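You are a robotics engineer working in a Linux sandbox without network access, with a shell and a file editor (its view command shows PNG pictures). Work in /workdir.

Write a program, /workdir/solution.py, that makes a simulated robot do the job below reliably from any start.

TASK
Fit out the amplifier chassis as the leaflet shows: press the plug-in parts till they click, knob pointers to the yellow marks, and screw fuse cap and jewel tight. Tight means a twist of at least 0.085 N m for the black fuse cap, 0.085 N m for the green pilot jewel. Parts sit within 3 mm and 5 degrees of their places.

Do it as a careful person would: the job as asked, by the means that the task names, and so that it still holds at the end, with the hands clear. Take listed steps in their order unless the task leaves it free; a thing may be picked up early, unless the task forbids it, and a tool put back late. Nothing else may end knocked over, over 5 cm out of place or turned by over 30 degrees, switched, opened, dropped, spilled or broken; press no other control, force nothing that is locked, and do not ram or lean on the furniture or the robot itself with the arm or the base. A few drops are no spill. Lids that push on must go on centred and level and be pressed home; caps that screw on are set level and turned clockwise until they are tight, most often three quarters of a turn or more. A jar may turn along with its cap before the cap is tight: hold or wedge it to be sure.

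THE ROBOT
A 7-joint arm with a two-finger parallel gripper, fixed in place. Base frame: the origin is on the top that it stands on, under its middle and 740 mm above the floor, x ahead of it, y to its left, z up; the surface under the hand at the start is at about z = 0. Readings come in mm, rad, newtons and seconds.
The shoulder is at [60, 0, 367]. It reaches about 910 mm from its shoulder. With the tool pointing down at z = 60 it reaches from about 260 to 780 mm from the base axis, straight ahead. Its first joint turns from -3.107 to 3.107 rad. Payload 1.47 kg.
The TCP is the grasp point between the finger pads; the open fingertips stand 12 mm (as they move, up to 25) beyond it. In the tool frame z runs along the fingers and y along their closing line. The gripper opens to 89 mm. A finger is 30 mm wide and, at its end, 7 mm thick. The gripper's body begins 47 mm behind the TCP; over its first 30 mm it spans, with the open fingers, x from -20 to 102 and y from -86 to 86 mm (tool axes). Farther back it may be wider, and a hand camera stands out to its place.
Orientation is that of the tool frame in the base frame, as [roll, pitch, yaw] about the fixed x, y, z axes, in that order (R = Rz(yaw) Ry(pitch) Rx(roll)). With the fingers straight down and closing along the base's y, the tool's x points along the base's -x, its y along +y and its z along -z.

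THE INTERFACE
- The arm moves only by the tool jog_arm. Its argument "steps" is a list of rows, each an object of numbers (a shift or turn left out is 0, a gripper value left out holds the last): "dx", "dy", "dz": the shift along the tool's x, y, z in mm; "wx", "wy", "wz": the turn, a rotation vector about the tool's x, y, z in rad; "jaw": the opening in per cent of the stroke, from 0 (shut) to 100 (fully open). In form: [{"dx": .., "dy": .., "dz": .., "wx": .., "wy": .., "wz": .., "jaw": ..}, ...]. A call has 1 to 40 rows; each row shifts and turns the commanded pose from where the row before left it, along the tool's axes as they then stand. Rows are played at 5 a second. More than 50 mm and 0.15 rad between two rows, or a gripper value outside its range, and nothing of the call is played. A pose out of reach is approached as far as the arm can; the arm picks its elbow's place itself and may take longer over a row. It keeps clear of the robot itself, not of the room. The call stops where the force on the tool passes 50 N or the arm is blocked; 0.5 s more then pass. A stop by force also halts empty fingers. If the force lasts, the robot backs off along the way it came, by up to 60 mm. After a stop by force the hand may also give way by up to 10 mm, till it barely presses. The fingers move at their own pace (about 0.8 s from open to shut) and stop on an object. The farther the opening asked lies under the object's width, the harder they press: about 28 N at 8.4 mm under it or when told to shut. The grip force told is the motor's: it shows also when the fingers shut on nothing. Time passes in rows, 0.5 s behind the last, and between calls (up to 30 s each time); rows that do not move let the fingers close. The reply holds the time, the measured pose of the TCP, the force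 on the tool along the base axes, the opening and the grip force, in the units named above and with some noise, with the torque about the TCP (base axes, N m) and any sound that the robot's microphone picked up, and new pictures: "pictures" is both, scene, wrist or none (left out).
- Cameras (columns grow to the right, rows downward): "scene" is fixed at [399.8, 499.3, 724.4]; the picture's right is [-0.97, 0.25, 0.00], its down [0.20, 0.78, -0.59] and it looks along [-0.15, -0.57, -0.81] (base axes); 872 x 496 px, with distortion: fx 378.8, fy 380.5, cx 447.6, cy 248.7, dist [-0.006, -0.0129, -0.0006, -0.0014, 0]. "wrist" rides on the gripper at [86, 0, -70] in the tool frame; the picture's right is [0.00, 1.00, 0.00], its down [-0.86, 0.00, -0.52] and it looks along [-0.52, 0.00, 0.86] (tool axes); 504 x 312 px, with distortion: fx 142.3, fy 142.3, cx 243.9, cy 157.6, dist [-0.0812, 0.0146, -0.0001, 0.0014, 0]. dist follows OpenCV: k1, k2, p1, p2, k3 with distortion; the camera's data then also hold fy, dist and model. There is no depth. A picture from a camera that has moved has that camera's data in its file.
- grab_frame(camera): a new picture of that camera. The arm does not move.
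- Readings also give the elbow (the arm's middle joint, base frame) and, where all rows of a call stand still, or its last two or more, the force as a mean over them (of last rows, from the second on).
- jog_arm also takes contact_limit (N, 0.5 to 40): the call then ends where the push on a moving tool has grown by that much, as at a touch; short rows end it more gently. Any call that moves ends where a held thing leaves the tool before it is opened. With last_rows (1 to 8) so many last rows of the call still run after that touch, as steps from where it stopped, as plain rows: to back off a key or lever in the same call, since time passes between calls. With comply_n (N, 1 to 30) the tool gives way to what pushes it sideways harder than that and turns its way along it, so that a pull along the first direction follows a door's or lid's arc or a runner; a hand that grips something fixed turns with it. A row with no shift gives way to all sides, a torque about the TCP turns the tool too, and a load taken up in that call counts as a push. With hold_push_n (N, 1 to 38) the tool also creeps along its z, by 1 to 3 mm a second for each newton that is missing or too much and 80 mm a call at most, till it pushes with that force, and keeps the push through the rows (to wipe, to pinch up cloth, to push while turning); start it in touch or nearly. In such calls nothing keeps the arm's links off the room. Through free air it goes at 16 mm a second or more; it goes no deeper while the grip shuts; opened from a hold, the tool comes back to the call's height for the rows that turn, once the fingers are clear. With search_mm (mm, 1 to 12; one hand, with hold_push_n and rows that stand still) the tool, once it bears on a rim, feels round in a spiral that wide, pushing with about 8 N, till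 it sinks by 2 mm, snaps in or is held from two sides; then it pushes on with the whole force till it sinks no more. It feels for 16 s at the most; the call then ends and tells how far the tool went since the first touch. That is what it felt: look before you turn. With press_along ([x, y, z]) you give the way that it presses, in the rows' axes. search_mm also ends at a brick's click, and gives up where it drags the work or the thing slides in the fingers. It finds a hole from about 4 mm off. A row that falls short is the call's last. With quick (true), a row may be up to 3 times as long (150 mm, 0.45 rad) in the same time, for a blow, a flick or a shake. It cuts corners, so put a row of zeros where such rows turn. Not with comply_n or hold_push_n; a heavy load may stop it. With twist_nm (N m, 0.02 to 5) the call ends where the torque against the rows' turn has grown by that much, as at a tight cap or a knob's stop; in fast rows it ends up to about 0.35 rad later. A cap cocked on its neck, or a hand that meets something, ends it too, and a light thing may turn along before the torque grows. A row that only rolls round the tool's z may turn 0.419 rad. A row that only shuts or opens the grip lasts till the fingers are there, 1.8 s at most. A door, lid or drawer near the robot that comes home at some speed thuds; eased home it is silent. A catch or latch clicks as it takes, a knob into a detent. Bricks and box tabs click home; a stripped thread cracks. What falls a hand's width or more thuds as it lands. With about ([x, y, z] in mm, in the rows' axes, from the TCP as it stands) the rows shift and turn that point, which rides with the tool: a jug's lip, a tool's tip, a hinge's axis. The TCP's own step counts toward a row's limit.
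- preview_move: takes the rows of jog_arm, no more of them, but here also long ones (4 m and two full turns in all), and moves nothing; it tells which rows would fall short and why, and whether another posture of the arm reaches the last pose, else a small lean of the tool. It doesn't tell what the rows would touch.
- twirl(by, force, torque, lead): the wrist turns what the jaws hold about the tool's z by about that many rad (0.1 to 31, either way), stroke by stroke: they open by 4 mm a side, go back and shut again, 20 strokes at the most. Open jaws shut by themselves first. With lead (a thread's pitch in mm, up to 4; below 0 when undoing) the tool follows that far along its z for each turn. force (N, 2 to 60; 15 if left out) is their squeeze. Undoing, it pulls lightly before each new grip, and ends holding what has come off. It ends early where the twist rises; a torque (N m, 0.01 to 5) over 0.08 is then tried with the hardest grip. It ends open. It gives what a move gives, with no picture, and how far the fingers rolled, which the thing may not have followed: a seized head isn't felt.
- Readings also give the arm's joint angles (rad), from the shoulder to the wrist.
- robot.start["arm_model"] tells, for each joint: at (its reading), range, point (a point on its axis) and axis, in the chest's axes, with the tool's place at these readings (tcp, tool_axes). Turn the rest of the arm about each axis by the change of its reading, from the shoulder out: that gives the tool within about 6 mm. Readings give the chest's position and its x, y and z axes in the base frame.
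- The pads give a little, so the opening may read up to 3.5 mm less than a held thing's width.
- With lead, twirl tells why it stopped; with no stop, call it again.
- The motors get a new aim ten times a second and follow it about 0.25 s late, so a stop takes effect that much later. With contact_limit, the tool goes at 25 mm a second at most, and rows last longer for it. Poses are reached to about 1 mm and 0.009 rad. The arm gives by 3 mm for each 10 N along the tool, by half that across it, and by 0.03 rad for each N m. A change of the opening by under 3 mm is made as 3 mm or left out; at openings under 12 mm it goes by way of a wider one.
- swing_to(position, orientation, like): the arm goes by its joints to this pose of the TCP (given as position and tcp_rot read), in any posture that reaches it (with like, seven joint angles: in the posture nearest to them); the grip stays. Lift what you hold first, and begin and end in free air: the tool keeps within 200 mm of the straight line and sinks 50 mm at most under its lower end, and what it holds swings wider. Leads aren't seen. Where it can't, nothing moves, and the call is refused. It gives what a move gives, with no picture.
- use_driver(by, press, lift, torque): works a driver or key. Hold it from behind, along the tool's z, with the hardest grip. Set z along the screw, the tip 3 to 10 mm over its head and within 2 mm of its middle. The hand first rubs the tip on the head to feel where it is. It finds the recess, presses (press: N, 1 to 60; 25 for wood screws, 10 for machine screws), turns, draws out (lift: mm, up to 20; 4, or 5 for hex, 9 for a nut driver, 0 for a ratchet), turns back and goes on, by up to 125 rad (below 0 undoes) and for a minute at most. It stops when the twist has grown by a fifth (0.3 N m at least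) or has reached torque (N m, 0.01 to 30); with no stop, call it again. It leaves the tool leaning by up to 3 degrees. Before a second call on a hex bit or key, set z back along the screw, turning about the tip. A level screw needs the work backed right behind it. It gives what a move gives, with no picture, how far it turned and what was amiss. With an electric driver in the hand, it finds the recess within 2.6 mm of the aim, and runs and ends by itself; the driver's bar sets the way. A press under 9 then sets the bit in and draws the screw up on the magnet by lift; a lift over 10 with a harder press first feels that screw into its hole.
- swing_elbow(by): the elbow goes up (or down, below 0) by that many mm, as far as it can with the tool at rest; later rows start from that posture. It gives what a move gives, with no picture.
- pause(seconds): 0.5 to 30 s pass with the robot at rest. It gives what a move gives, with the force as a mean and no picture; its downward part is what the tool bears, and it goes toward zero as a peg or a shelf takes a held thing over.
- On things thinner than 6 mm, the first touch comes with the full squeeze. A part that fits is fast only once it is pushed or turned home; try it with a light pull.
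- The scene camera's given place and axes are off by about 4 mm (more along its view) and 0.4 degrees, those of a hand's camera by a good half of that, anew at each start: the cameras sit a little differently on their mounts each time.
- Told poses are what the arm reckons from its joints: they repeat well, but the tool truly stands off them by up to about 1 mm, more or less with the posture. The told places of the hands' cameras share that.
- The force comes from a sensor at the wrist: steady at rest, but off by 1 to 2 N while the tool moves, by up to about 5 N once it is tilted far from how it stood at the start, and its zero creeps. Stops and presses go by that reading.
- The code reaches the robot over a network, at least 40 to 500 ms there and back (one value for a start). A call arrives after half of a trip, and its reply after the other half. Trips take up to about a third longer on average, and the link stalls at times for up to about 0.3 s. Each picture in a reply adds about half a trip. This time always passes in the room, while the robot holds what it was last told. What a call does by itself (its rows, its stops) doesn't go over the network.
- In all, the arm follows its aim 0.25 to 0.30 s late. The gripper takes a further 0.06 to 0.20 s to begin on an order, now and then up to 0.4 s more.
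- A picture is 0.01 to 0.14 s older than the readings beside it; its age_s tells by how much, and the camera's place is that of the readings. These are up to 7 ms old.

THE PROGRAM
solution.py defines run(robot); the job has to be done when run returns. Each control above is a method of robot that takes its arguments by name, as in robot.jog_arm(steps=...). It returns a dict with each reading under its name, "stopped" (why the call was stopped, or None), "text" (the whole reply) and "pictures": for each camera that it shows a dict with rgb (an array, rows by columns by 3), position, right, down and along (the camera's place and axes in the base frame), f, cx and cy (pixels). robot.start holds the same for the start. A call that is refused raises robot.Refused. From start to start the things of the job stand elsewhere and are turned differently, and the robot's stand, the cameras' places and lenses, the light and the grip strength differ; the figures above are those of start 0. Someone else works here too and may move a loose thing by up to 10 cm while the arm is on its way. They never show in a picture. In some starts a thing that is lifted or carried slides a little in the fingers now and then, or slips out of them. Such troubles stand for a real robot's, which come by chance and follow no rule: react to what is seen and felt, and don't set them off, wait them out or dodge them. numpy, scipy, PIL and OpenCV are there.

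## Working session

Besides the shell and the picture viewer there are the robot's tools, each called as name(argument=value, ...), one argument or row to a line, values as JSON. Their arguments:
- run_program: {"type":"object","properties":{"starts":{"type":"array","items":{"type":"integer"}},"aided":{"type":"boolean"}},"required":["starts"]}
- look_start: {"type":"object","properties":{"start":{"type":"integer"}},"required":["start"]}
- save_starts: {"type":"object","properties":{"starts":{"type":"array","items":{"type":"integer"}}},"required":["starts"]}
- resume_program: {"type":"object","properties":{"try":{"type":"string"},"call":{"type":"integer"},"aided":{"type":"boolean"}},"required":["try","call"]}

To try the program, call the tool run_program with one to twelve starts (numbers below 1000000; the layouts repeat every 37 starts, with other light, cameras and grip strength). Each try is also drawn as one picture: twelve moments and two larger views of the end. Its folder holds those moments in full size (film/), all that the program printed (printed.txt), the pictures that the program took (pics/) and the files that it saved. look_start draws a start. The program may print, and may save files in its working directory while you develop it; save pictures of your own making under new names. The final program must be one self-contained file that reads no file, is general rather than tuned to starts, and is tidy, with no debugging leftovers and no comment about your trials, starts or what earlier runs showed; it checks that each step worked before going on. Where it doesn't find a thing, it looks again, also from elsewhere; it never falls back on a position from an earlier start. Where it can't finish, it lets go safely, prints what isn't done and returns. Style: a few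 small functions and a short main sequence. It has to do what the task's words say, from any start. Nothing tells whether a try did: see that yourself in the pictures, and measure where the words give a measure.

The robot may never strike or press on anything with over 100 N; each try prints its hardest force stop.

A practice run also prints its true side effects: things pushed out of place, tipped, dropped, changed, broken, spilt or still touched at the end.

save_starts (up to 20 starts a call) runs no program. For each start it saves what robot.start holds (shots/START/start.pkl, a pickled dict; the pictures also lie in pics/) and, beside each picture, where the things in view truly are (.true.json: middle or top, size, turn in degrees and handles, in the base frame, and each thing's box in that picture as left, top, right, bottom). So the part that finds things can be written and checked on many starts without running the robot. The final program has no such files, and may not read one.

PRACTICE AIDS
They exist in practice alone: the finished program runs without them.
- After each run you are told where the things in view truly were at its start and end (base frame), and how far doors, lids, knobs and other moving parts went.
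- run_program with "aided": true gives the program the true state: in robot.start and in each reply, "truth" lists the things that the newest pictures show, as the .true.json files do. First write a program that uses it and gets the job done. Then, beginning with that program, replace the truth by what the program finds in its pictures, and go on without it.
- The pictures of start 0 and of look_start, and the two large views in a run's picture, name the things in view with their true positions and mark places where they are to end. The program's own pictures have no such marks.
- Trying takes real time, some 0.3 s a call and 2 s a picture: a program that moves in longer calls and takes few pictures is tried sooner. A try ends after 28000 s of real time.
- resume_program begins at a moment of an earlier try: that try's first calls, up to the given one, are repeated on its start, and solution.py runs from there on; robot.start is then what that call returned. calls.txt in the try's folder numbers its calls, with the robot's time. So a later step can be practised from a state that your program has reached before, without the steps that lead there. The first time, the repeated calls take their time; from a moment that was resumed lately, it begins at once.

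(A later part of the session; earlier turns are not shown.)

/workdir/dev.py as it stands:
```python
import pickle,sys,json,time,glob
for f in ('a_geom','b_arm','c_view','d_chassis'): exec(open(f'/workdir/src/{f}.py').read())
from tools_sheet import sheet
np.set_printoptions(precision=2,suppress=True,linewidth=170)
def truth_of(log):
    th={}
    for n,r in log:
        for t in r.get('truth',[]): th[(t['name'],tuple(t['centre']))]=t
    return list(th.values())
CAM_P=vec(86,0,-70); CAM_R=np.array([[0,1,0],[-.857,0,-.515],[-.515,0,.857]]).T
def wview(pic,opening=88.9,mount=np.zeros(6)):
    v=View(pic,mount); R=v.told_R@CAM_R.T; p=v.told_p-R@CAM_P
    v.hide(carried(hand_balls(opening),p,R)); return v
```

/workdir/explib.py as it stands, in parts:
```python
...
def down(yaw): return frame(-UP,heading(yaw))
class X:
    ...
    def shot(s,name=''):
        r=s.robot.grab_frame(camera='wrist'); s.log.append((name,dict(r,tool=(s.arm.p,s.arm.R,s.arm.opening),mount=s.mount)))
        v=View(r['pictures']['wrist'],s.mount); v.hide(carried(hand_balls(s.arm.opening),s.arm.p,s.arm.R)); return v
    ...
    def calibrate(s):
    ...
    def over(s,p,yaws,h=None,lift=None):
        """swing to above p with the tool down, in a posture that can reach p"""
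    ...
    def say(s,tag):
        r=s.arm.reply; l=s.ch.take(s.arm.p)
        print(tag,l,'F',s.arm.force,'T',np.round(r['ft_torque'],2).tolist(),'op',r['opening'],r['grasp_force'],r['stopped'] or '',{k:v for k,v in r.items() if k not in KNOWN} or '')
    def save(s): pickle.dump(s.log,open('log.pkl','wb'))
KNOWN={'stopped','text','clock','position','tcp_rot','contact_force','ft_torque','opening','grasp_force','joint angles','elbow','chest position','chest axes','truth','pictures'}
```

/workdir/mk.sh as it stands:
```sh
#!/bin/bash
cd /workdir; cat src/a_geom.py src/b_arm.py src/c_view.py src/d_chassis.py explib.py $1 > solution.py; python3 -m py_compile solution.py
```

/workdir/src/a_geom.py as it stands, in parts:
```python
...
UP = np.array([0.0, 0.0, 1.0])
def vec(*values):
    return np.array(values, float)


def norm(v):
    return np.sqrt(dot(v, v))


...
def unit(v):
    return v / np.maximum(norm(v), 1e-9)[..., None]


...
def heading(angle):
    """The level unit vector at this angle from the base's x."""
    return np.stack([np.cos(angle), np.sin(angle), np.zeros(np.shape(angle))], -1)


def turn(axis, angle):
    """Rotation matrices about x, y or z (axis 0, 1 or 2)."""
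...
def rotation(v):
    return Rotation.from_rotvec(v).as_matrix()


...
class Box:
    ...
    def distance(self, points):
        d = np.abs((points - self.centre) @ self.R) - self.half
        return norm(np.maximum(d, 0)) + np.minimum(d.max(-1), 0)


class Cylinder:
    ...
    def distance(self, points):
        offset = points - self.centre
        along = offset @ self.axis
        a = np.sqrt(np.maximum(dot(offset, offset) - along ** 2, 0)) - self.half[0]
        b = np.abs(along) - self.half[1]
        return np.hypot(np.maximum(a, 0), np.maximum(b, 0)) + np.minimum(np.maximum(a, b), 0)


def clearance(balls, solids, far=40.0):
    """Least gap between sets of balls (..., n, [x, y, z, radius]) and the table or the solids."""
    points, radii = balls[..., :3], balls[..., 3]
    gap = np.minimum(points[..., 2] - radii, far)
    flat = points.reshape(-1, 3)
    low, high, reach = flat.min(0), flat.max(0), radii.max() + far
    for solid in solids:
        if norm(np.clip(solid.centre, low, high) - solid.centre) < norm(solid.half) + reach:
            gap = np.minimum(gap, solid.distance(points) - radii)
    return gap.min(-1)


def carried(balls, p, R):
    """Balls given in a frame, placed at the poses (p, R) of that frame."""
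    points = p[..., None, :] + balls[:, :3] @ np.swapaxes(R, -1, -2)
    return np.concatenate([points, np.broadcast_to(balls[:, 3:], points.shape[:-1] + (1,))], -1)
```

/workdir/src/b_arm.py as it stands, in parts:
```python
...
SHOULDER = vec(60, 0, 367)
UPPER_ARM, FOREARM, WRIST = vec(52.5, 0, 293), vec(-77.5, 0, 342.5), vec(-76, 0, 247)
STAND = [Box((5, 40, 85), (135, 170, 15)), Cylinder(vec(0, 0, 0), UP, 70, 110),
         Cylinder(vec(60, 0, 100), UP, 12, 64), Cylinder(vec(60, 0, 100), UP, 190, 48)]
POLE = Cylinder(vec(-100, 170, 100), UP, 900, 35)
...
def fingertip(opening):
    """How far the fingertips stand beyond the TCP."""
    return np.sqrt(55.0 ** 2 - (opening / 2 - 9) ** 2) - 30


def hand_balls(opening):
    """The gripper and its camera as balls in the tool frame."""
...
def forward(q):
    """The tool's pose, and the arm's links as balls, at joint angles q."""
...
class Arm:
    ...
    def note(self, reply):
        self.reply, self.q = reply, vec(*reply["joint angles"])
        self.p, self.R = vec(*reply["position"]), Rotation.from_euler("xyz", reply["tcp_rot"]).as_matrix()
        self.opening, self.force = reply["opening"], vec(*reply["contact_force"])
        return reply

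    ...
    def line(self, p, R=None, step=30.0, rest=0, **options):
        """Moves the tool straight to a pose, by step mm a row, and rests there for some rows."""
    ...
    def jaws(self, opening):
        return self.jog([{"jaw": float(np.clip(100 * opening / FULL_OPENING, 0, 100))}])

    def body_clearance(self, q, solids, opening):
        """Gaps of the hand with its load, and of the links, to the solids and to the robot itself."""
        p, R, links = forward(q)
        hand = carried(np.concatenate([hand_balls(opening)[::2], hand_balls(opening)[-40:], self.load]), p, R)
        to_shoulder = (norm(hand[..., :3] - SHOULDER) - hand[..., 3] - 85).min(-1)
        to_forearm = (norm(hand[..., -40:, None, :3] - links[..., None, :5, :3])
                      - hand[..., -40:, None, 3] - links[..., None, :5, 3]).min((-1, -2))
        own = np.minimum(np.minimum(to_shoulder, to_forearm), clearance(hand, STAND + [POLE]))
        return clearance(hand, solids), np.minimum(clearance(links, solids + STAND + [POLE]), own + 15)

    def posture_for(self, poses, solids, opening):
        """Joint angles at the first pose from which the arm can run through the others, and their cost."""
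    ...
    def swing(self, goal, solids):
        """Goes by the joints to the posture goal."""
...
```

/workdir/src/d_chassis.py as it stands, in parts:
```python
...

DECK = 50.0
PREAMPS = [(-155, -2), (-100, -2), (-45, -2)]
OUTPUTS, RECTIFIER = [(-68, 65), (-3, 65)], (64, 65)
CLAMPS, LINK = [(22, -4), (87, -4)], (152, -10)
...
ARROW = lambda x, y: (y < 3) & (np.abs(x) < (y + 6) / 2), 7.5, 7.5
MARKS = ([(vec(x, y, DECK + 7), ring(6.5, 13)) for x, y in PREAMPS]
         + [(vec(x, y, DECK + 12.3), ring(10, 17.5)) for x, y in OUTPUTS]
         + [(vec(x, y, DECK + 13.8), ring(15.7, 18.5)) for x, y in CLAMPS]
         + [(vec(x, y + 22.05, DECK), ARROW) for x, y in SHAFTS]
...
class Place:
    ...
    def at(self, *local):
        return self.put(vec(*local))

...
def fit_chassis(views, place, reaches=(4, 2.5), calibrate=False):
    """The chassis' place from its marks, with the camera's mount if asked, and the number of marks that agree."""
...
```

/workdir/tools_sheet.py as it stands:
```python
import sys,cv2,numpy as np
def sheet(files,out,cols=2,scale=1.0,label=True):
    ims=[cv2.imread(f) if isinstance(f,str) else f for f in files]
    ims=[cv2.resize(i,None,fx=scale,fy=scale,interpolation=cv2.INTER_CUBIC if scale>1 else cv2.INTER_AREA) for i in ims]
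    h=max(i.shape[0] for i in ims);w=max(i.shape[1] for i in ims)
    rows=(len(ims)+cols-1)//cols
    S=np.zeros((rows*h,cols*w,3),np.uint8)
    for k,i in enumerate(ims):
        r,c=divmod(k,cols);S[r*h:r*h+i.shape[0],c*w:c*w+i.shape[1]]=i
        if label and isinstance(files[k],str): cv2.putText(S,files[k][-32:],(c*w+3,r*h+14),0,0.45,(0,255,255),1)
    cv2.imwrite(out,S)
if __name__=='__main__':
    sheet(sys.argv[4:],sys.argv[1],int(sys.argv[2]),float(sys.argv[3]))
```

```bash
cd /workdir; sed -i 's/^DECK = 50.0/DECK = 52.0/; s/DECK + 7), ring/DECK + 7.3), ring/; s/DECK + 12.3)/DECK + 12.6)/; s/DECK + 13.8)/DECK + 14)/' src/d_chassis.py
cat >> explib.py <<'E'
def pick(x,xy,top,width,depth,yaws,squeeze=12,gap=14):
    arm=x.arm; arm.jaws(width+gap); p=vec(*xy,top-depth+fingertip(width))
    R=x.over(p,yaws); arm.line(vec(*xy,top+40),R,rest=1); arm.line(p,R,step=8,contact_limit=8)
    if arm.reply['stopped']: x.say('pick stopped')
    arm.jaws(max(width-squeeze,0)); x.say('grip'); x.shot('grip')
    arm.line(arm.p+UP*20,R,step=4); x.say('lift'); arm.line(vec(*xy,230),R,step=40)
    return p[2]
def push(x,xy,z0,z1,yaws,step=1.0,fmax=42):
    arm=x.arm; p=x.ch.at(*xy,z1); R=x.over(p,yaws,h=230)
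    arm.line(x.ch.at(*xy,z0+25),R,rest=2); v=x.shot('over'); pl,n=fit_chassis([v],x.ch); print('refit',n,pl.at(*xy,0)-x.ch.at(*xy,0))
    arm.line(pl.at(*xy,z0),R,step=10,rest=1); out=[]; p=pl.at(*xy,z0); z=z0
    while z>z1:
        z-=step; arm.line(vec(*p[:2],min(z,arm.p[2]-step)),R,rest=2); r=arm.reply
        ex={k:v for k,v in r.items() if k not in KNOWN and k!='mean force' and 'joints' not in k}
        out.append(f"{arm.p[2]:.1f}:{arm.force[2]:.0f}"+(f"({np.hypot(*arm.force[:2]):.0f})" if np.hypot(*arm.force[:2])>1 else '')+(str(ex) if ex else ''))
        if arm.force[2]>fmax or r['stopped']: break
    print(' '.join(out)); x.say('end'); x.shot('pushed')
def leave(x,width):
    arm=x.arm; arm.line(arm.p+UP*max(arm.force[2],0)*.3,x.R); arm.jaws(width+12); arm.line(vec(*arm.p[:2],230),x.R,step=30,rest=1); x.shot('left')
E
cat > exp3.py <<'E'
def run(robot):
    x=X(robot); arm=x.arm; x.calibrate(); W=x.ch.at; yaw=x.ch.pose[2]
    Y=[0,np.pi]; XX=[np.pi/2,-np.pi/2]; cy=[yaw,yaw+np.pi]; cx=[yaw+np.pi/2,yaw-np.pi/2]
    arm.jaws(0)
    for name,p in (('table',vec(400,-330,0)),('block',vec(215,440,18))):
        R=x.over(p+UP*20,Y+XX); arm.line(p+UP*(25+10),R,rest=1); arm.line(p+UP*(25-16),R,step=1.0,contact_limit=3); arm.note(robot.pause(seconds=0.5))
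        print(name,round(arm.p[2]+arm.force[2]*.3-24.25,2)); arm.line(vec(*arm.p[:2],190),R,step=45)
    for name,xy,foot,top,w,depth,py,sock,rim,sy in (('out',(382,-73),6,99,32,45,XX,OUTPUTS[0],65,cy),('cap',(308,-56),18,80,30,30,Y,CLAMPS[0],66,cy),
          ('pre',(318,490),11,70,21,30,Y,PREAMPS[1],60,cy),('can',(382,490),18,82,29,30,Y,PREAMPS[1],60,cy),('link',(257,-73),11,36,24,13,Y,LINK,60,cy)):
        print('==',name)
        try:
            z=pick(x,xy,top,w,depth,py)-foot
            push(x,sock,rim+z+3,rim+z-24,sy); print('foot z',arm.p[2]-z); leave(x,w)
        except Trouble as e: print(e)
    x.save()
E
./mk.sh exp3.py
```

```text
(no output)
```

run_program(
  starts=[6],
  aided=true,
)

```text
start 6: the program crashed; ended at 36 s after 16 calls; force stops 0; side effects: none; picture: runs/013_start6/film.png
truly, at the start (base frame, mm): amplifier chassis middle [312.0, 175.0, 51.0], turned -87.0 degrees; blue filter capacitor middle [308.0, -56.0, 49.0], turned -33.0 degrees; blue filter capacitor middle [240.0, -281.0, 31.0], turned 150.0 degrees; white cartridge fuse middle [197.0, -73.0, 21.0], turned -90.0 degrees; black-based output valve middle [382.0, -73.0, 53.0], turned -90.0 degrees; black-based output valve middle [382.0, -130.0, 53.0], turned -90.0 degrees; brown-based rectifier valve middle [320.0, -272.0, 18.0], turned -113.0 degrees; preamp valve middle [449.0, 465.0, 11.0], turned 29.0 degrees; screening can middle [476.0, 641.0, 14.0], turned 26.0 degrees; preamp valve middle [318.0, 490.0, 41.0], turned -90.0 degrees; screening can middle [382.0, 490.0, 50.0], turned -90.0 degrees; preamp valve middle [318.0, 433.0, 41.0], turned -90.0 degrees; screening can middle [382.0, 433.0, 50.0], turned -90.0 degrees; cream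 pointer knob middle [257.0, 547.0, 28.0], turned -55.0 degrees; cream pointer knob middle [215.0, 489.0, 28.0], turned -47.0 degrees; cream pointer knob middle [125.0, 554.0, 10.0], turned -72.0 degrees
truly, at the end (base frame, mm): amplifier chassis middle [312.0, 175.0, 51.0], turned -87.0 degrees; blue filter capacitor middle [308.0, -56.0, 49.0], turned -33.0 degrees; blue filter capacitor middle [240.0, -281.0, 31.0], turned 150.0 degrees; white cartridge fuse middle [197.0, -73.0, 21.0], turned -90.0 degrees; black-based output valve middle [382.0, -73.0, 53.0], turned -90.0 degrees; brown-based rectifier valve middle [320.0, -272.0, 18.0], turned -113.0 degrees; preamp valve middle [449.0, 465.0, 11.0], turned 29.0 degrees; screening can middle [476.0, 641.0, 14.0], turned 26.0 degrees; preamp valve middle [318.0, 490.0, 41.0], turned -90.0 degrees; screening can middle [382.0, 490.0, 50.0], turned -90.0 degrees; preamp valve middle [318.0, 433.0, 41.0], turned -90.0 degrees; screening can middle [382.0, 433.0, 50.0], turned -90.0 degrees; cream pointer knob middle [257.0, 547.0, 28.0], turned -55.0 degrees; cream pointer knob middle [215.0, 489.0, 28.0], turned -47.0 degrees; cream pointer knob middle [125.0, 554.0, 10.0], turned -72.0 degrees; cream pointer knob middle [126.0, 464.0, 10.0], turned 153.0 degrees
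chassis [311.1056, 176.1343, 4.7615] 72 [0.2547, 0.8736, 0.0011, -0.0031, -0.0007, -0.0035]
Traceback (most recent call last):
  File "solution.py", line 550, in run
    R=x.over(p+UP*20,Y+XX); arm.line(p+UP*(25+10),R,rest=1); arm.line(p+UP*(25-16),R,step=1.0,contact_limit=3); arm.note(robot.pause(seconds=0.5))
  File "solution.py", line 519, in over
    else: raise Trouble('no way over')
          ^^^^^^^^^^^^^^^^^^^^^^^^^^^^
<run_path>.Trouble: no way over
```

```bash
cd /workdir; python3 - <<'E'
s=open('src/a_geom.py').read()
s=s.replace("and the table or the solids.","and the solids.").replace("gap = np.minimum(points[..., 2] - radii, far)","gap = np.full(radii.shape, far)")
open('src/a_geom.py','w').write(s)
s=open('src/b_arm.py').read()
s=s.replace("POLE = ","TABLE = Box((0, 0, -50), (2000, 2000, 50))\nPOLE = ")
s=s.replace("return clearance(hand, solids), np.minimum(clearance(links, solids + STAND + [POLE]), own + 15)","return clearance(hand, solids + [TABLE]), np.minimum(clearance(links, solids + STAND + [POLE, TABLE]), own + 15)")
open('src/b_arm.py','w').write(s)
E
./mk.sh exp3.py
```

```text
(no output)
```

run_program(
  starts=[6],
  aided=true,
)

```text
start 6: the program ran to its end; ended at 338 s after 217 calls; force stops 1, the hardest at 58 N; side effects: none; picture: runs/014_start6/film.png
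truly, at the start (base frame, mm): amplifier chassis middle [312.0, 175.0, 51.0], turned -87.0 degrees; blue filter capacitor middle [308.0, -56.0, 49.0], turned -33.0 degrees; blue filter capacitor middle [240.0, -281.0, 31.0], turned 150.0 degrees; white cartridge fuse middle [197.0, -73.0, 21.0], turned -90.0 degrees; black-based output valve middle [382.0, -73.0, 53.0], turned -90.0 degrees; black-based output valve middle [382.0, -130.0, 53.0], turned -90.0 degrees; brown-based rectifier valve middle [320.0, -272.0, 18.0], turned -113.0 degrees; preamp valve middle [449.0, 465.0, 11.0], turned 29.0 degrees; screening can middle [476.0, 641.0, 14.0], turned 26.0 degrees; preamp valve middle [318.0, 490.0, 41.0], turned -90.0 degrees; screening can middle [382.0, 490.0, 50.0], turned -90.0 degrees; preamp valve middle [318.0, 433.0, 41.0], turned -90.0 degrees; screening can middle [382.0, 433.0, 50.0], turned -90.0 degrees; cream pointer knob middle [257.0, 547.0, 28.0], turned -55.0 degrees; cream pointer knob middle [215.0, 489.0, 28.0], turned -47.0 degrees; cream pointer knob middle [125.0, 554.0, 10.0], turned -72.0 degrees
truly, at the end (base frame, mm): amplifier chassis middle [312.0, 175.0, 51.0], turned -87.0 degrees; blue filter capacitor middle [309.0, 153.0, 83.0], turned 61.0 degrees; blue filter capacitor middle [240.0, -281.0, 31.0], turned 150.0 degrees; white cartridge fuse middle [197.0, -73.0, 21.0], turned -90.0 degrees; black-based output valve middle [373.0, 246.0, 100.0], turned 94.0 degrees; black-based output valve middle [382.0, -130.0, 53.0], turned -90.0 degrees; brown-based rectifier valve middle [320.0, -272.0, 18.0], turned -113.0 degrees; preamp valve middle [449.0, 465.0, 11.0], turned 29.0 degrees; screening can middle [476.0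, 641.0, 14.0], turned 26.0 degrees; preamp valve middle [394.0, 637.0, 11.0], turned 4.0 degrees; screening can middle [304.0, 275.0, 85.0], turned 176.0 degrees; preamp valve middle [318.0, 433.0, 41.0], turned -90.0 degrees; screening can middle [382.0, 433.0, 50.0], turned -90.0 degrees; cream pointer knob middle [257.0, 547.0, 28.0], turned -55.0 degrees; cream pointer knob middle [215.0, 489.0, 28.0], turned -47.0 degrees; cream pointer knob middle [125.0, 554.0, 10.0], turned -72.0 degrees
.01] op 20.8 27.5  {'mean force': [-0.23, 0.22, -0.13], "joints allow a turn about the tool's z of": [5.76, -1.571]}
lift [-312.9   21.8   84.9] F [-0.3  0.1 -0.6] T [-0.04, -0.05, 0.0] op 20.8 28.0  {"joints allow a turn about the tool's z of": [5.76, -1.571]}
the arm refused: it found no way there; nothing moved
the arm refused: it found no way there; nothing moved
no way over
== can
grip [-309.9   85.8   76.4] F [-0.3  0.2  0.1] T [-0.07, -0.04, -0.01] op 28.8 28.3  {'mean force': [-0.28, 0.25, -0.13], "joints allow a turn about the tool's z of": [5.76, -1.396]}
lift [-310.3   85.7   96.4] F [-0.3  0.3 -0.8] T [-0.06, -0.05, 0.0] op 28.8 27.9  {"joints allow a turn about the tool's z of": [5.76, -1.396]}
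refit 8 [0.2 0.2 0. ]
120.9:-0 119.8:-0 118.8:-0 117.8:-0 116.8:-1 115.7:-1 114.5:-0 113.4:-1(1) 112.1:-0(3) 111.7:1(3) 111.7:3(4) 111.6:8(5) 111.4:16(8) 109.5:19(7) 107.7:19(7) 105.7:20(6) 104.5:19(6) 104.5:19(5) 102.4:18(5) 101.6:20(4) 100.3:20(4) 99.2:18(3) 97.3:16(3) 96.5:18(3) 96.0:17(2) 94.7:16(1) 94.0:17(1)
end [-100.1   -1.7   94. ] F [-1.3  0.5 16.9] T [-0.04, 0.01, 0.0] op 28.5 27.9  {'mean force': [-1.28, 0.49, 16.86], "joints allow a turn about the tool's z of": [4.189, -3.142]}
foot z 35.2756909591359
== link
grip [246.7 -65.7  47.7] F [ 0.   0.2 -0.2] T [-0.04, 0.0, 0.0] op 23.6 28.0  {'mean force': [-0.05, 0.28, -0.25], "joints allow a turn about the tool's z of": [4.887, -1.396]}
lift [247.2 -65.8  67.7] F [ 0.   0.1 -0.7] T [-0.04, 0.0, 0.01] op 23.6 27.9  {"joints allow a turn about the tool's z of": [6.283, -1.222]}
refit 3 [ 0.  -0.6  0. ]
98.5:-1 97.5:-1 96.5:-1 95.8:1 95.5:3(2) 95.5:6(3) 95.5:17(4) 92.0:19(6) 91.7:22(9) 88.9:21(11){'heard': 'snap'} 88.7:23(13) 88.4:28(16) 87.4:28(19) 86.0:30(21) 84.3:27(21) 84.3:32(24) 84.3:41(25) 84.4:1(2){'stops so far': '1, the hardest at 58 N', 'stopped in row 2': 'the force on the tool passed its limit at 58 N (the readings are from after the stop); the commanded pose is now the measured one'}
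end [152.1 -11.4  84.4] F [-1.6  0.1  1.3] T [-0.06, 0.05, 0.05] op 23.9 28.0 stopped in row 2: the force on the tool passed its limit at 58 N (the readings are from after the stop); the commanded pose is now the measured one {"joints allow a turn about the tool's z of": [4.363, -2.967], 'stops so far': '1, the hardest at 58 N', 'stopped in row 2': 'the force on the tool passed its limit at 58 N (the readings are from after the stop); the commanded pose is now the measured one'}
foot z 47.48187912901608
```

```bash
cd /workdir; sed -e "s/{\"joints[^}]*}//; s/{'mean force[^}]*}//" runs/014_start6/printed.txt | head -24; python3 - <<'E'
from dev import *
l=pickle.load(open('runs/014_start6/log.pkl','rb'))
print([n for n,r in l])
ims=[r['pictures']['wrist']['rgb'][20:290,100:390,::-1].copy() for n,r in l[5:]]
sheet(ims,'v/a.png',6,1.05)
E
```

```text
chassis [311.0116, 176.0675, 4.7616] 76 [0.0932, 0.8126, 0.011, -0.0034, -0.0004, -0.0046]
table 0.57
block 18.47
== out
grip [252.6  59.4  78.5] F [-0.1  0.   0.5] T [-0.01, -0.01, 0.0] op 30.7 26.4  
lift [252.4  58.9  98.5] F [-0.2  0.  -0.4] T [-0.01, -0.04, 0.0] op 30.7 26.1  
refit 15 [ 0.1 -0.1  0. ]
139.3:-0 139.4:-0 136.9:-0 135.6:-0 135.5:2(3) 135.1:5(5) 133.8:7(6) 133.2:7(7) 130.8:6(6) 130.5:8(8) 130.5:10(9) 129.7:12(10) 129.2:16(11) 125.3:13(10){'heard': 'snap'} 125.3:14(9) 125.3:16(10) 125.2:20(11) 125.2:25(12) 125.0:33(14) 120.6:34(15) 119.8:34(15) 119.0:35(16) 117.2:34(16) 117.0:36(16) 116.0:36(16) 112.5:32(15) 112.0:33(15)
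end [-68.1  65.  112. ] F [-15.3  -1.3  32.7] T [-0.06, 0.42, 0.0] op 30.7 25.4  
foot z 39.44727321205659
== cap
grip [232.  -14.7  74.4] F [0.  0.1 0.4] T [0.0, -0.01, 0.0] op 30.1 28.0  
lift [232.2 -14.1  94.6] F [ 0.1  0.2 -0.5] T [-0.05, 0.02, 0.0] op 30.1 27.7  
refit 9 [0.3 0.2 0. ]
124.9:-0 123.4:-0 122.9:-1 121.7:-1 120.5:1(2) 120.3:3(2) 119.6:7(4) 119.5:13(7) 113.3:1(5) 111.5:2(7) 111.3:2(7) 110.0:2(8) 108.6:2(9) 108.7:4(10) 108.7:7(11) 108.6:10(12) 108.6:13(14) 108.6:16(14) 108.6:23(17) 105.7:23(16) 104.8:25(16) 103.4:25(16) 103.3:24(14) 102.0:27(15) 100.9:26(15) 100.3:27(14) 98.0:25(15)
end [21.4 -3.9 98. ] F [-14.5   4.5  24.9] T [0.03, 0.37, -0.05] op 30.1 28.1  
foot z 41.328252268653415
== pre
grip [-313.1   21.9   65.6] F [-0.3  0.2 -0.1] T [-0.06, -0.04, -0.01] op 20.8 27.5  
lift [-312.9   21.8   84.9] F [-0.3  0.1 -0.6] T [-0.04, -0.05, 0.0] op 20.8 28.0  
the arm refused: it found no way there; nothing moved
the arm refused: it found no way there; nothing moved
no way over
== can
['top', 'chassis0', 'chassis1', 'chassis2', 'chassis3', 'grip', 'over', 'pushed', 'left', 'grip', 'over', 'pushed', 'left', 'grip', 'grip', 'over', 'pushed', 'left', 'grip', 'over', 'pushed', 'left']
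```

View /workdir/v/a.png

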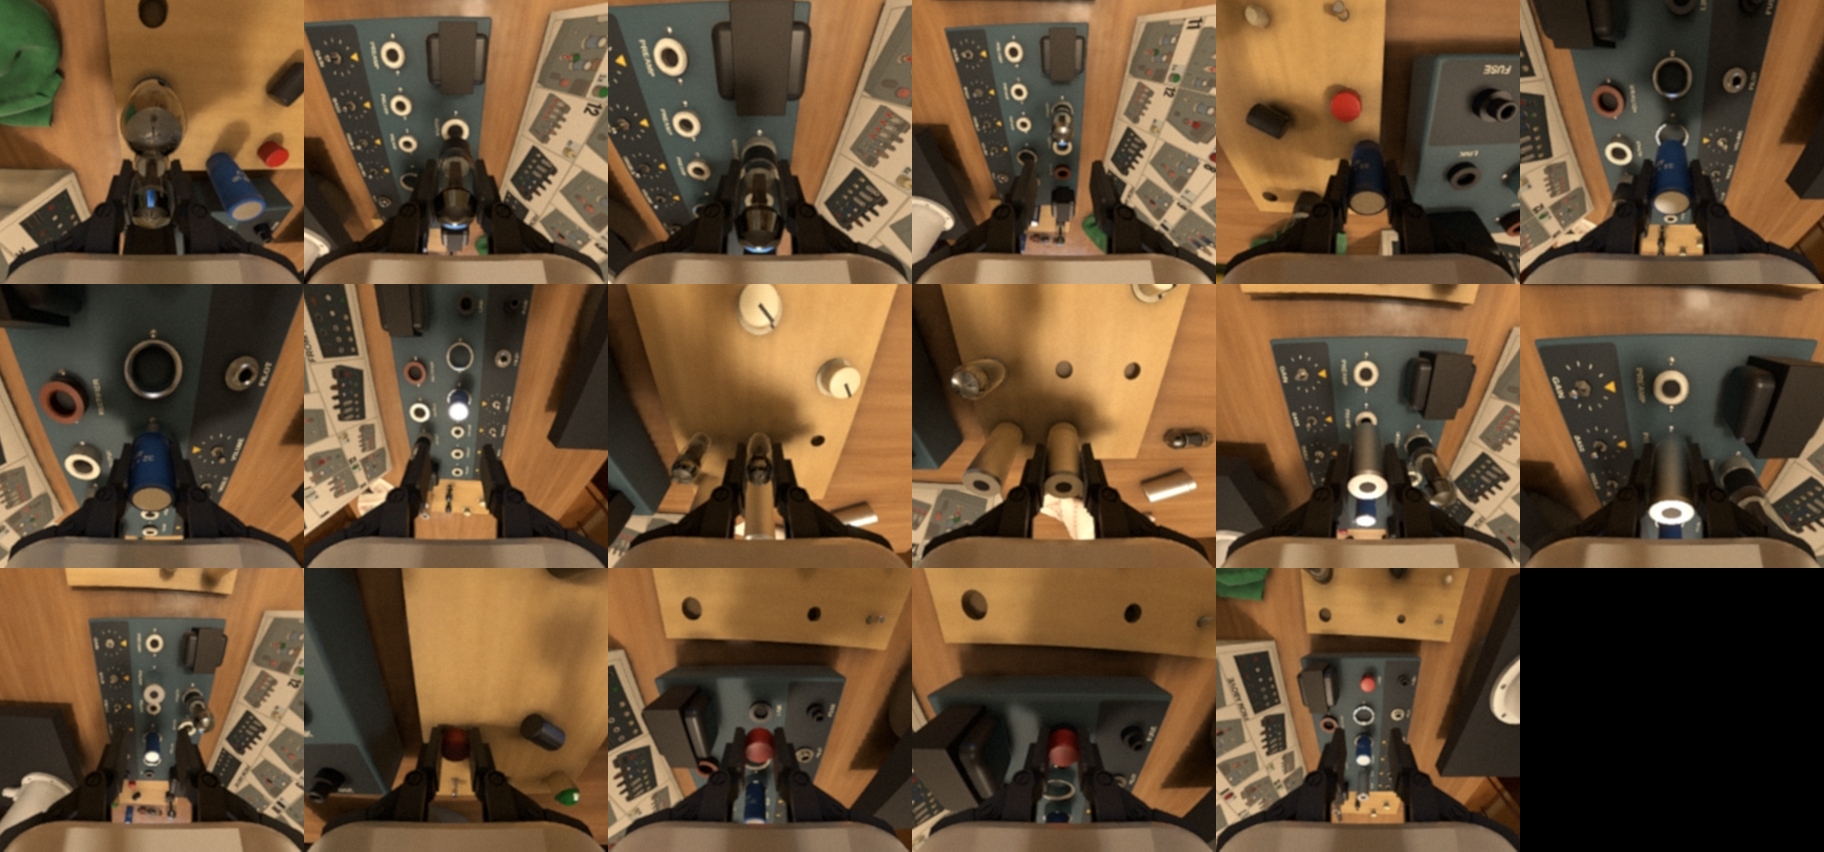

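```bash
cd /workdir; grep -n -i -B2 -A2 "refus" runs/014_start6/calls.txt | cut -c1-420 | head -20; grep -n swing_to runs/014_start6/calls.txt | cut -c1-330 | sed -n 11,18p
```

```text
17:17 30.8 s swing_to
18:18 33.9 s swing_to
23:23 44.9 s swing_to
24:24 48.3 s swing_to
25:25 50.0 s swing_to
31:31 62.2 s swing_to
32:32 64.9 s swing_to
33:33 66.6 s swing_to
```

```bash
cd /workdir; cat > spy.py <<'E'

import pickle as _pickle, time as _time
class _Spy:
    def __init__(s,robot): s._r=robot; s.start=robot.start; s.Refused=robot.Refused; s._log=[('start',{},robot.start)]
    def __getattr__(s,name):
        def call(**a):
            try: r=getattr(s._r,name)(**a)
            except s.Refused as e: s._log.append((name,a,{'refused':str(e)})); raise
            s._log.append((name,a,r)); return r
        return call
_run=run
def run(robot):
    global SPY
    SPY=spy=_Spy(robot)
    try: _run(spy)
    finally: _pickle.dump(spy._log,open('spy.pkl','wb'))
E
sed -i 's/explib.py $1 >/explib.py $1 spy.py >/' mk.sh
cat > exp4.py <<'E'
def run(robot):
    arm=Arm(robot); rng=np.random.default_rng(int(abs(robot.start['position'][1])*100)); n=0; bad=0
    solids=[Box((300,0,70),(2000,2000,80)),Box((700,0,140),(230,900,140))]
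    for k in range(400):
        r=rng.uniform(120,650); a=rng.uniform(-1.5,1.5); p=vec(60,0,rng.uniform(200,300))+r*heading(a)
        R=rotation(heading(rng.uniform(0,7))*rng.choice([0,0,.5,.9]))@down(rng.uniform(0,7))
        if clearance(carried(hand_balls(89),p,R),solids)<20: continue
        q,c=arm.posture_for([(p,R)],solids,89)
        if q is None: continue
        n+=1
        try: arm.swing(q,solids)
        except Trouble as e: print(n,str(e)[:20],end='; ')
        if n>=70: break
E
./mk.sh exp4.py
```

```text
(no output)
```

run_program(
  starts=[6,7,5],
  aided=true,
)

```text
start 6: the program ran to its end; ended at 361 s after 147 calls; force stops 0; side effects: none; picture: runs/015_start6/film.png
truly, at the start (base frame, mm): amplifier chassis middle [312.0, 175.0, 51.0], turned -87.0 degrees; blue filter capacitor middle [308.0, -56.0, 49.0], turned -33.0 degrees; blue filter capacitor middle [240.0, -281.0, 31.0], turned 150.0 degrees; white cartridge fuse middle [197.0, -73.0, 21.0], turned -90.0 degrees; black-based output valve middle [382.0, -73.0, 53.0], turned -90.0 degrees; black-based output valve middle [382.0, -130.0, 53.0], turned -90.0 degrees; brown-based rectifier valve middle [320.0, -272.0, 18.0], turned -113.0 degrees; preamp valve middle [449.0, 465.0, 11.0], turned 29.0 degrees; screening can middle [476.0, 641.0, 14.0], turned 26.0 degrees; preamp valve middle [318.0, 490.0, 41.0], turned -90.0 degrees; screening can middle [382.0, 490.0, 50.0], turned -90.0 degrees; preamp valve middle [318.0, 433.0, 41.0], turned -90.0 degrees; screening can middle [382.0, 433.0, 50.0], turned -90.0 degrees; cream pointer knob middle [257.0, 547.0, 28.0], turned -55.0 degrees; cream pointer knob middle [215.0, 489.0, 28.0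], turned -47.0 degrees; cream pointer knob middle [125.0, 554.0, 10.0], turned -72.0 degrees
truly, at the end (base frame, mm): amplifier chassis middle [312.0, 175.0, 51.0], turned -87.0 degrees; blue filter capacitor middle [308.0, -56.0, 49.0], turned -33.0 degrees; blue filter capacitor middle [240.0, -281.0, 31.0], turned 150.0 degrees; white cartridge fuse middle [197.0, -73.0, 21.0], turned -90.0 degrees; black-based output valve middle [382.0, -73.0, 53.0], turned -90.0 degrees; black-based output valve middle [382.0, -130.0, 53.0], turned -90.0 degrees; brown-based rectifier valve middle [320.0, -272.0, 18.0], turned -113.0 degrees; preamp valve middle [449.0, 465.0, 11.0], turned 29.0 degrees; screening can middle [476.0, 641.0, 14.0], turned 26.0 degrees; preamp valve middle [318.0, 490.0, 41.0], turned -90.0 degrees; screening can middle [382.0, 490.0, 50.0], turned -90.0 degrees; preamp valve middle [318.0, 433.0, 41.0], turned -90.0 degrees; screening can middle [382.0, 433.0, 50.0], turned -90.0 degrees; cream pointer knob middle [257.0, 547.0, 28.0], turned -55.0 degrees; cream pointer knob middle [215.0, 489.0, 28.0], turned -47.0 degrees; cream pointer knob middle [125.0, 554.0, 10.0], turned -72.0 degrees
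2 the arm refused: it ; 9 the arm refused: it ; 58 the arm refused: it ; 68 the arm refused: it ;

start 7: the program ran to its end; ended at 422 s after 149 calls; force stops 0; side effects: none; picture: runs/015_start7/film.png
truly, at the start (base frame, mm): amplifier chassis middle [270.0, 280.0, 51.0], turned -90.0 degrees; blue filter capacitor middle [396.0, 35.0, 49.0], turned 96.0 degrees; blue filter capacitor middle [327.0, -134.0, 31.0], turned 169.0 degrees; white cartridge fuse middle [197.0, 27.0, 21.0], turned -90.0 degrees; black-based output valve middle [413.0, 88.0, 16.0], turned 128.0 degrees; black-based output valve middle [382.0, -30.0, 53.0], turned -90.0 degrees; brown-based rectifier valve middle [394.0, -196.0, 18.0], turned -121.0 degrees; preamp valve middle [329.0, 726.0, 11.0], turned 150.0 degrees; screening can middle [390.0, 733.0, 14.0], turned -65.0 degrees; preamp valve middle [318.0, 590.0, 41.0], turned -90.0 degrees; screening can middle [382.0, 590.0, 50.0], turned -90.0 degrees; preamp valve middle [318.0, 533.0, 41.0], turned -90.0 degrees; screening can middle [382.0, 533.0, 50.0], turned -90.0 degrees; cream pointer knob middle [257.0, 647.0, 28.0], turned -55.0 degrees; cream pointer knob middle [257.0, 533.0, 28.0], turned -110.0 degrees; cream pointer knob middle [139.0, 637.0, 10.0], turned -7.0 degrees
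truly, at the end (base frame, mm): amplifier chassis middle [270.0, 280.0, 51.0], turned -90.0 degrees; blue filter capacitor middle [396.0, 35.0, 49.0], turned 96.0 degrees; blue filter capacitor middle [327.0, -134.0, 31.0], turned 169.0 degrees; white cartridge fuse middle [197.0, 27.0, 21.0], turned -90.0 degrees; black-based output valve middle [413.0, 88.0, 16.0], turned 128.0 degrees; black-based output valve middle [382.0, -30.0, 53.0], turned -90.0 degrees; brown-based rectifier valve middle [394.0, -196.0, 18.0], turned -121.0 degrees; preamp valve middle [329.0, 726.0, 11.0], turned 150.0 degrees; screening can middle [390.0, 733.0, 14.0], turned -65.0 degrees; preamp valve middle [318.0, 590.0, 41.0], turned -90.0 degrees; screening can middle [382.0, 590.0, 50.0], turned -90.0 degrees; preamp valve middle [318.0, 533.0, 41.0], turned -90.0 degrees; screening can middle [382.0, 533.0, 50.0], turned -90.0 degrees; cream pointer knob middle [257.0, 647.0, 28.0], turned -55.0 degrees; cream pointer knob middle [257.0, 533.0, 28.0], turned -110.0 degrees; cream pointer knob middle [139.0, 637.0, 10.0], turned -7.0 degrees
4 the arm refused: it ; 39 the arm refused: it ;

start 5: the program ran to its end; ended at 302 s after 125 calls; force stops 0; side effects: none; picture: runs/015_start5/film.png
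truly, at the start (base frame, mm): amplifier chassis middle [270.0, 180.0, 51.0], turned -90.0 degrees; blue filter capacitor middle [332.0, -125.0, 49.0], turned 143.0 degrees; blue filter capacitor middle [251.0, -200.0, 49.0], turned 61.0 degrees; white cartridge fuse middle [197.0, -73.0, 21.0], turned -90.0 degrees; black-based output valve middle [413.0, 1.0, 16.0], turned -67.0 degrees; black-based output valve middle [382.0, -130.0, 53.0], turned -90.0 degrees; brown-based rectifier valve middle [398.0, -243.0, 18.0], turned -121.0 degrees; preamp valve middle [454.0, 506.0, 11.0], turned -147.0 degrees; screening can middle [449.0, 610.0, 14.0], turned 41.0 degrees; preamp valve middle [318.0, 490.0, 41.0], turned -90.0 degrees; screening can middle [382.0, 490.0, 50.0], turned -90.0 degrees; preamp valve middle [348.0, 390.0, 11.0], turned -12.0 degrees; screening can middle [403.0, 408.0, 32.0], turned 73.0 degrees; cream pointer knob middle [257.0, 547.0, 28.0], turned -55.0 degrees; cream pointer knob middle [244.0, 422.0, 28.0], turned 104.0 degrees; cream pointer knob middle [115.0, 550.0, 12.0], turned -10.0 degrees
truly, at the end (base frame, mm): amplifier chassis middle [270.0, 180.0, 51.0], turned -90.0 degrees; blue filter capacitor middle [332.0, -125.0, 49.0], turned 143.0 degrees; blue filter capacitor middle [251.0, -200.0, 49.0], turned 61.0 degrees; white cartridge fuse middle [197.0, -73.0, 21.0], turned -90.0 degrees; black-based output valve middle [413.0, 1.0, 16.0], turned -67.0 degrees; black-based output valve middle [382.0, -130.0, 53.0], turned -90.0 degrees; brown-based rectifier valve middle [398.0, -243.0, 18.0], turned -121.0 degrees; preamp valve middle [454.0, 506.0, 11.0], turned -147.0 degrees; screening can middle [449.0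, 610.0, 14.0], turned 41.0 degrees; preamp valve middle [318.0, 490.0, 41.0], turned -90.0 degrees; screening can middle [382.0, 490.0, 50.0], turned -90.0 degrees; preamp valve middle [348.0, 390.0, 11.0], turned -12.0 degrees; screening can middle [403.0, 408.0, 32.0], turned 73.0 degrees; cream pointer knob middle [257.0, 547.0, 28.0], turned -55.0 degrees; cream pointer knob middle [244.0, 422.0, 28.0], turned 104.0 degrees; cream pointer knob middle [115.0, 550.0, 12.0], turned -10.0 degrees
22 the arm refused: it ; 27 the arm refused: it ; 30 the arm refused: it ; 60 the arm refused: it ;
```

```bash
cd /workdir; cat > m6.py <<'E'
from dev import *
rows=[]
for d in ('015_start6','015_start7','015_start5'):
    L=pickle.load(open(f'runs/{d}/spy.pkl','rb')); q=vec(*L[0][2]['joint angles']); t=0
    for n,a,r in L[1:]:
        g=vec(*a['like']); Q=q+np.linspace(0,1,41)[:,None]*(g-q); p,R,_=forward(Q)
        u=unit(p[-1]-p[0]); s=np.clip((p-p[0])@u,0,norm(p[-1]-p[0])); stray=norm(p-p[0]-s[:,None]*u).max(); sink=min(p[0,2],p[-1,2])-p[:,2].min()
        hand=carried(hand_balls(89),p,R); own=clearance(hand,STAND+[POLE],200).min(); sh=(norm(hand[...,:3]-SHOULDER)-hand[...,3]).min()
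        if 'refused' in r: print('REF',q,g,f'stray {stray:.0f} sink {sink:.0f} own {own:.0f} sh {sh:.0f}',p[-1].round(),r['refused'][:20]); continue
        q1=vec(*r['joint angles']); rows.append((abs(g-q).max(),r['clock']-t,abs(q1-g).max(),stray,sink,own,sh)); q=q1; t=r['clock']
rows=np.array(rows); print(len(rows)); print(np.percentile(rows,[0,5,50,95,99,100],axis=0))
A=np.c_[rows[:,0],np.ones(len(rows))]; c=np.linalg.lstsq(A,rows[:,1],rcond=None)[0]; e=rows[:,1]-A@c; print(c,np.percentile(e,[0,5,50,95,99,100]))
print(rows[np.argsort(-rows[:,2])[:8]]); print(rows[np.argsort(-e)[:8]])
print(L[0][2]['arm_model']['range'])
E
python3 m6.py
```

```text
REF [ 0.06 -0.51 -0.73  2.67  2.77 -0.76  0.6 ] [-0.04 -0.57 -0.7   2.82  2.66 -0.83  1.15] stray 1 sink 0 own 11 sh 87 [ 137. -133.  210.] it found no way ther
REF [-0.62  0.12 -0.51  2.27 -1.24  0.32 -2.48] [-0.66 -0.3  -0.64  2.87 -2.73 -0.76 -2.65] stray 63 sink 2 own 6 sh 90 [203. -60. 211.] it found no way ther
REF [-0.98  0.13  1.93  2.1   2.38 -0.25 -0.38] [-0.87  0.56  2.33  2.64  2.65 -0.97  0.25] stray 50 sink 0 own 61 sh 100 [140. 174. 250.] it found no way ther
REF [ 0.55 -0.41  0.23  2.71 -1.2  -0.16  0.73] [-0.02 -0.29  0.07  2.66 -2.66 -1.12  1.05] stray 21 sink 1 own 66 sh 87 [181. 123. 284.] it found no way ther
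REF [ 1.47 -0.36 -1.42  2.35  2.69 -0.9   2.6 ] [ 0.36 -0.89 -1.29  2.76  2.69 -0.96 -1.65] stray 31 sink 0 own 15 sh 97 [158. -73. 208.] it found no way ther
REF [-0.27 -0.1   0.58  2.81 -1.86 -1.02 -0.45] [-1.67 -0.28  1.05  2.61 -2.65 -1.2  -1.95] stray 42 sink 1 own 49 sh 97 [213.   9. 262.] it found no way ther
REF [-1.59 -0.7   0.89  2.76 -1.58  0.33  2.06] [-1.34 -0.99  1.24  2.92 -2.8  -0.26  2.35] stray 75 sink 2 own 66 sh 89 [ 241. -185.  220.] it found no way ther
REF [-1.95 -0.2   0.74  2.48 -1.45  0.33 -0.02] [-2.14 -0.48  0.71  2.8  -2.69 -0.77  1.45] stray 54 sink 2 own 42 sh 112 [ 123. -149.  202.] it found no way ther
REF [-2.65 -0.47  1.64  2.23 -2.56 -0.96 -1.86] [-1.76  0.42  1.58  2.79 -2.63 -0.85  1.15] stray 65 sink 8 own 50 sh 110 [175. 156. 257.] it found no way ther
REF [-1.61 -0.4   0.5   2.77 -1.24 -0.28 -0.2 ] [-2.07 -0.45  1.48  2.69 -2.58 -1.12  0.45] stray 115 sink 17 own 17 sh 89 [184.   8. 213.] it found no way ther
411
[[  0.13   1.     0.     0.16   0.    25.22  80.9 ]
 [  0.27   1.5    0.01   5.16   0.    57.26 102.12]
 [  1.15   2.4    0.03  41.02   0.   175.56 229.36]
 [  2.74   4.1    0.12 139.12  16.05 200.   493.97]
 [  4.06   5.6    0.2  164.56  35.95 200.   559.01]
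 [  5.26   7.1    2.77 317.89  39.07 200.   583.7 ]]
[1.04 1.35] [-0.61 -0.48 -0.08  0.74  0.86  1.42]
[[  2.57   3.6    2.77  94.16   2.68 111.52 132.74]
 [  1.55   2.9    0.43  35.49   0.88 138.71 190.54]
 [  1.53   2.6    0.4   61.52   0.   200.   319.48]
 [  1.04   3.3    0.21  75.01   0.   143.86 257.81]
 [  0.72   2.3    0.2   90.53   0.   200.   366.32]
 [  1.5    2.6    0.2   90.61   0.   200.   386.65]
 [  1.36   2.5    0.18  29.3    0.   200.   303.23]
 [  1.12   2.2    0.17  60.05  10.13  58.66 104.96]]
[[  1.29   4.1    0.01 136.97   0.   189.81 223.43]
 [  0.42   2.8    0.17  17.77   0.   200.   386.47]
 [  0.83   3.2    0.04  65.1    0.   200.   323.64]
 [  1.04   3.3    0.21  75.01   0.   143.86 257.81]
 [  1.14   3.4    0.03  53.71   0.   141.77 190.81]
 [  3.4    5.7    0.06   1.02   0.   200.   533.14]
 [  0.22   2.4    0.06   7.51   0.   189.1  316.88]
 [  0.8    3.     0.08  73.02   0.   200.   318.3 ]]
[[-3.05433, 3.05433], [-2.02458, 2.05949], [-3.05433, 3.05433], [-0.05236, 3.15905], [-3.05433, 3.05433], [-1.65806, 3.10669], [-3.05433, 3.05433]]
```

```bash
cd /workdir; cat > m6.py <<'E'
from dev import *
rows=[]
def seg(a,b,c,d):
    t=np.linspace(0,1,15)[:,None]; A=a+t*(b-a); B=c+t*(d-c); return norm(A[:,None]-B).min()
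for d in ('015_start6','015_start7','015_start5'):
    L=pickle.load(open(f'runs/{d}/spy.pkl','rb')); q=vec(*L[0][2]['joint angles']); t=0
    for n,a,r in L[1:]:
        g=vec(*a['like']); p,R,lk=forward(g); hand=carried(hand_balls(89),p,R)
        R3=turn(2,g[0])@turn(1,g[1])@turn(2,g[2]); el=SHOULDER+R3@UPPER_ARM; wr=el+R3@turn(1,g[3])@FOREARM
        sh=(norm(hand[...,:3]-SHOULDER)-hand[...,3]).min(); col=Cylinder(vec(60,0,100),UP,260,1)
        fl=p-R[:,2]*150
        f=(('refused' in r),sh,(col.distance(hand[:,:3])-hand[:,3]).min(),clearance(hand,STAND+[POLE],200),norm(wr-SHOULDER),seg(fl,p-R[:,2]*250,SHOULDER,el),seg(fl,p-R[:,2]*250,SHOULDER,SHOULDER-UP*250),seg(el,wr,p+R@vec(93,0,-85),p+R@vec(60,0,-110)),g[3],g[4],g[5])
        if 'refused' not in r:
            q1=vec(*r['joint angles'])
            if abs(q1-g).max()>.3: print('off',g,q1)
        if sh<125 or abs(g[4])>2.5: rows.append(f)
rows=np.array(rows); print(rows[np.argsort(rows[:,1])][:45].round(2))
E
python3 m6.py
```

```text
off [ 1.5   0.03 -0.05  2.12  0.    0.99  0.95] [ 1.1   0.04  0.35  2.12 -0.01  0.99  0.97]
off [-1.1   0.01 -0.13  2.26  0.11  1.77 -2.05] [-0.67  0.01 -0.56  2.26  0.11  1.77 -2.06]
off [ 1.19  0.45 -1.67  2.5  -0.09 -1.05 -1.37] [ 0.77 -0.58 -0.96  2.37 -2.85  0.67  0.54]
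[[  0.    80.9   79.76  48.77 264.2  160.96 163.67 163.61   2.72   2.65  -1.22]
 [  1.    86.51  85.28  65.53 281.52 180.15 182.43 170.04   2.66  -2.66  -1.12]
 [  1.    86.67  57.28  10.61 233.85 153.34 153.34 177.26   2.82   2.66  -0.83]
 [  1.    88.8   63.52  16.67 271.71 177.59 178.25 169.96   2.69  -2.58  -1.12]
 [  1.    88.95  88.22  65.61 205.38 135.4  135.4  147.43   2.92  -2.8   -0.26]
 [  0.    89.69  89.42  79.75 223.83 143.98 143.98 141.79   2.86   2.63  -0.87]
 [  1.    89.77  53.38   6.38 220.4  140.17 139.55 141.79   2.87  -2.73  -0.76]
 [  0.    91.46  88.21  54.99 265.66 167.6  169.23 168.07   2.71  -2.63  -1.13]
 [  0.    94.01  96.98  86.59 182.88 139.74 141.3  139.32   2.99   2.26  -0.67]
 [  1.    96.89  95.53  58.79 294.52 187.28 193.1  153.71   2.61  -2.65  -1.2 ]
 [  0.    97.86  84.52  38.45 238.95 150.16 150.16 183.76   2.8    2.69  -0.91]
 [  0.    98.37  96.1   71.3  284.08 189.21 191.   166.82   2.65  -2.62  -1.06]
 [  0.    99.05  80.71  35.81 274.8  194.73 194.73 181.88   2.68   2.6   -0.87]
 [  0.    99.14  98.59  89.03 270.1  170.75 172.23 154.73   2.7    2.65  -1.11]
 [  1.    99.99  94.58  61.06 286.08 194.11 194.83 178.93   2.64   2.65  -0.97]
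 [  0.   100.32  77.97  30.97 297.12 193.7  196.81 153.76   2.6   -2.66  -1.12]
 [  0.   102.81  97.67  57.06 244.78 158.51 158.51 160.1    2.78   2.68  -0.88]
 [  1.   102.98  64.69  17.69 252.07 159.23 157.09 165.6    2.76   2.69  -0.96]
 [  0.   104.03  87.24  42.44 276.47 192.73 192.73 186.77   2.68   2.77  -0.76]
 [  0.   104.62 103.68  79.45 303.19 197.51 202.65 168.42   2.58   2.66  -1.14]
 [  0.   104.73  76.34  29.34 249.83 176.96 176.96 187.68   2.77   2.59  -0.78]
 [  0.   105.67  97.6   58.99 247.03 233.13 231.43 145.33   2.78  -0.44   1.46]
 [  0.   108.68 108.7   96.27 210.88 150.81 150.81 140.41   2.9    2.77   0.1 ]
 [  0.   110.    99.81  58.38 290.09 204.74 205.27 176.9    2.63   2.62  -0.91]
 [  1.   110.29 103.41  66.16 241.83 161.48 160.64 178.46   2.79  -2.63  -0.85]
 [  1.   111.64  89.44  42.44 241.32 161.8  161.8  171.01   2.8   -2.69  -0.77]
 [  0.   111.91  95.84  48.84 242.47 219.23 219.23 182.89   2.79  -0.17   1.48]
 [  0.   112.19 108.24  76.99 280.73 185.97 186.25 171.99   2.66   2.69  -0.98]
 [  0.   113.18 101.67  55.37 239.55 166.02 166.02 141.79   2.8    2.57  -0.83]
 [  0.   117.15  99.1   53.46 251.86 171.76 171.76 141.79   2.76  -2.62  -0.85]
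 [  0.   118.62 105.35  60.87 292.39 210.97 213.14 185.29   2.62   2.62  -0.83]
 [  0.   120.94 122.96 111.67 226.69 165.91 168.41 178.52   2.85  -2.52  -0.39]
 [  0.   122.27 114.34  73.42 271.7  184.46 184.46 181.94   2.69   2.63  -0.94]
 [  0.   124.03 124.57 115.89 194.2  166.27 166.27 150.16   2.96   2.31   0.28]
 [  0.   129.14 123.87  79.13 251.1  176.28 176.28 192.21   2.76   2.7   -0.69]
 [  0.   129.26 125.29  88.29 295.26 197.66 199.57 175.83   2.61   2.67  -1.03]
 [  0.   130.83 126.44  89.52 301.15 202.31 204.04 140.41   2.59   2.72  -0.99]
 [  0.   133.43 132.93 115.   326.29 220.29 227.98 164.76   2.5   -2.65  -1.1 ]
 [  0.   135.1  122.58  77.33 352.5  244.64 254.16 171.1    2.4    2.66  -1.06]
 [  0.   135.23 116.3   69.59 289.35 205.56 205.74 154.73   2.63  -2.65  -0.86]
 [  0.   135.77 124.76  80.22 319.51 229.42 238.83 181.86   2.52   2.59  -0.89]
 [  0.   138.04 135.49 101.6  326.66 230.06 235.21 177.89   2.5   -2.64  -0.99]
 [  0.   141.22 132.18  89.22 310.92 219.82 222.08 176.4    2.55  -2.65  -0.94]
 [  0.   141.23 139.21 100.5  290.94 204.05 204.57 149.72   2.63  -2.64  -0.91]
 [  0.   145.89 142.89 106.75 342.08 241.01 251.02 175.51   2.44  -2.67  -0.96]]
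```

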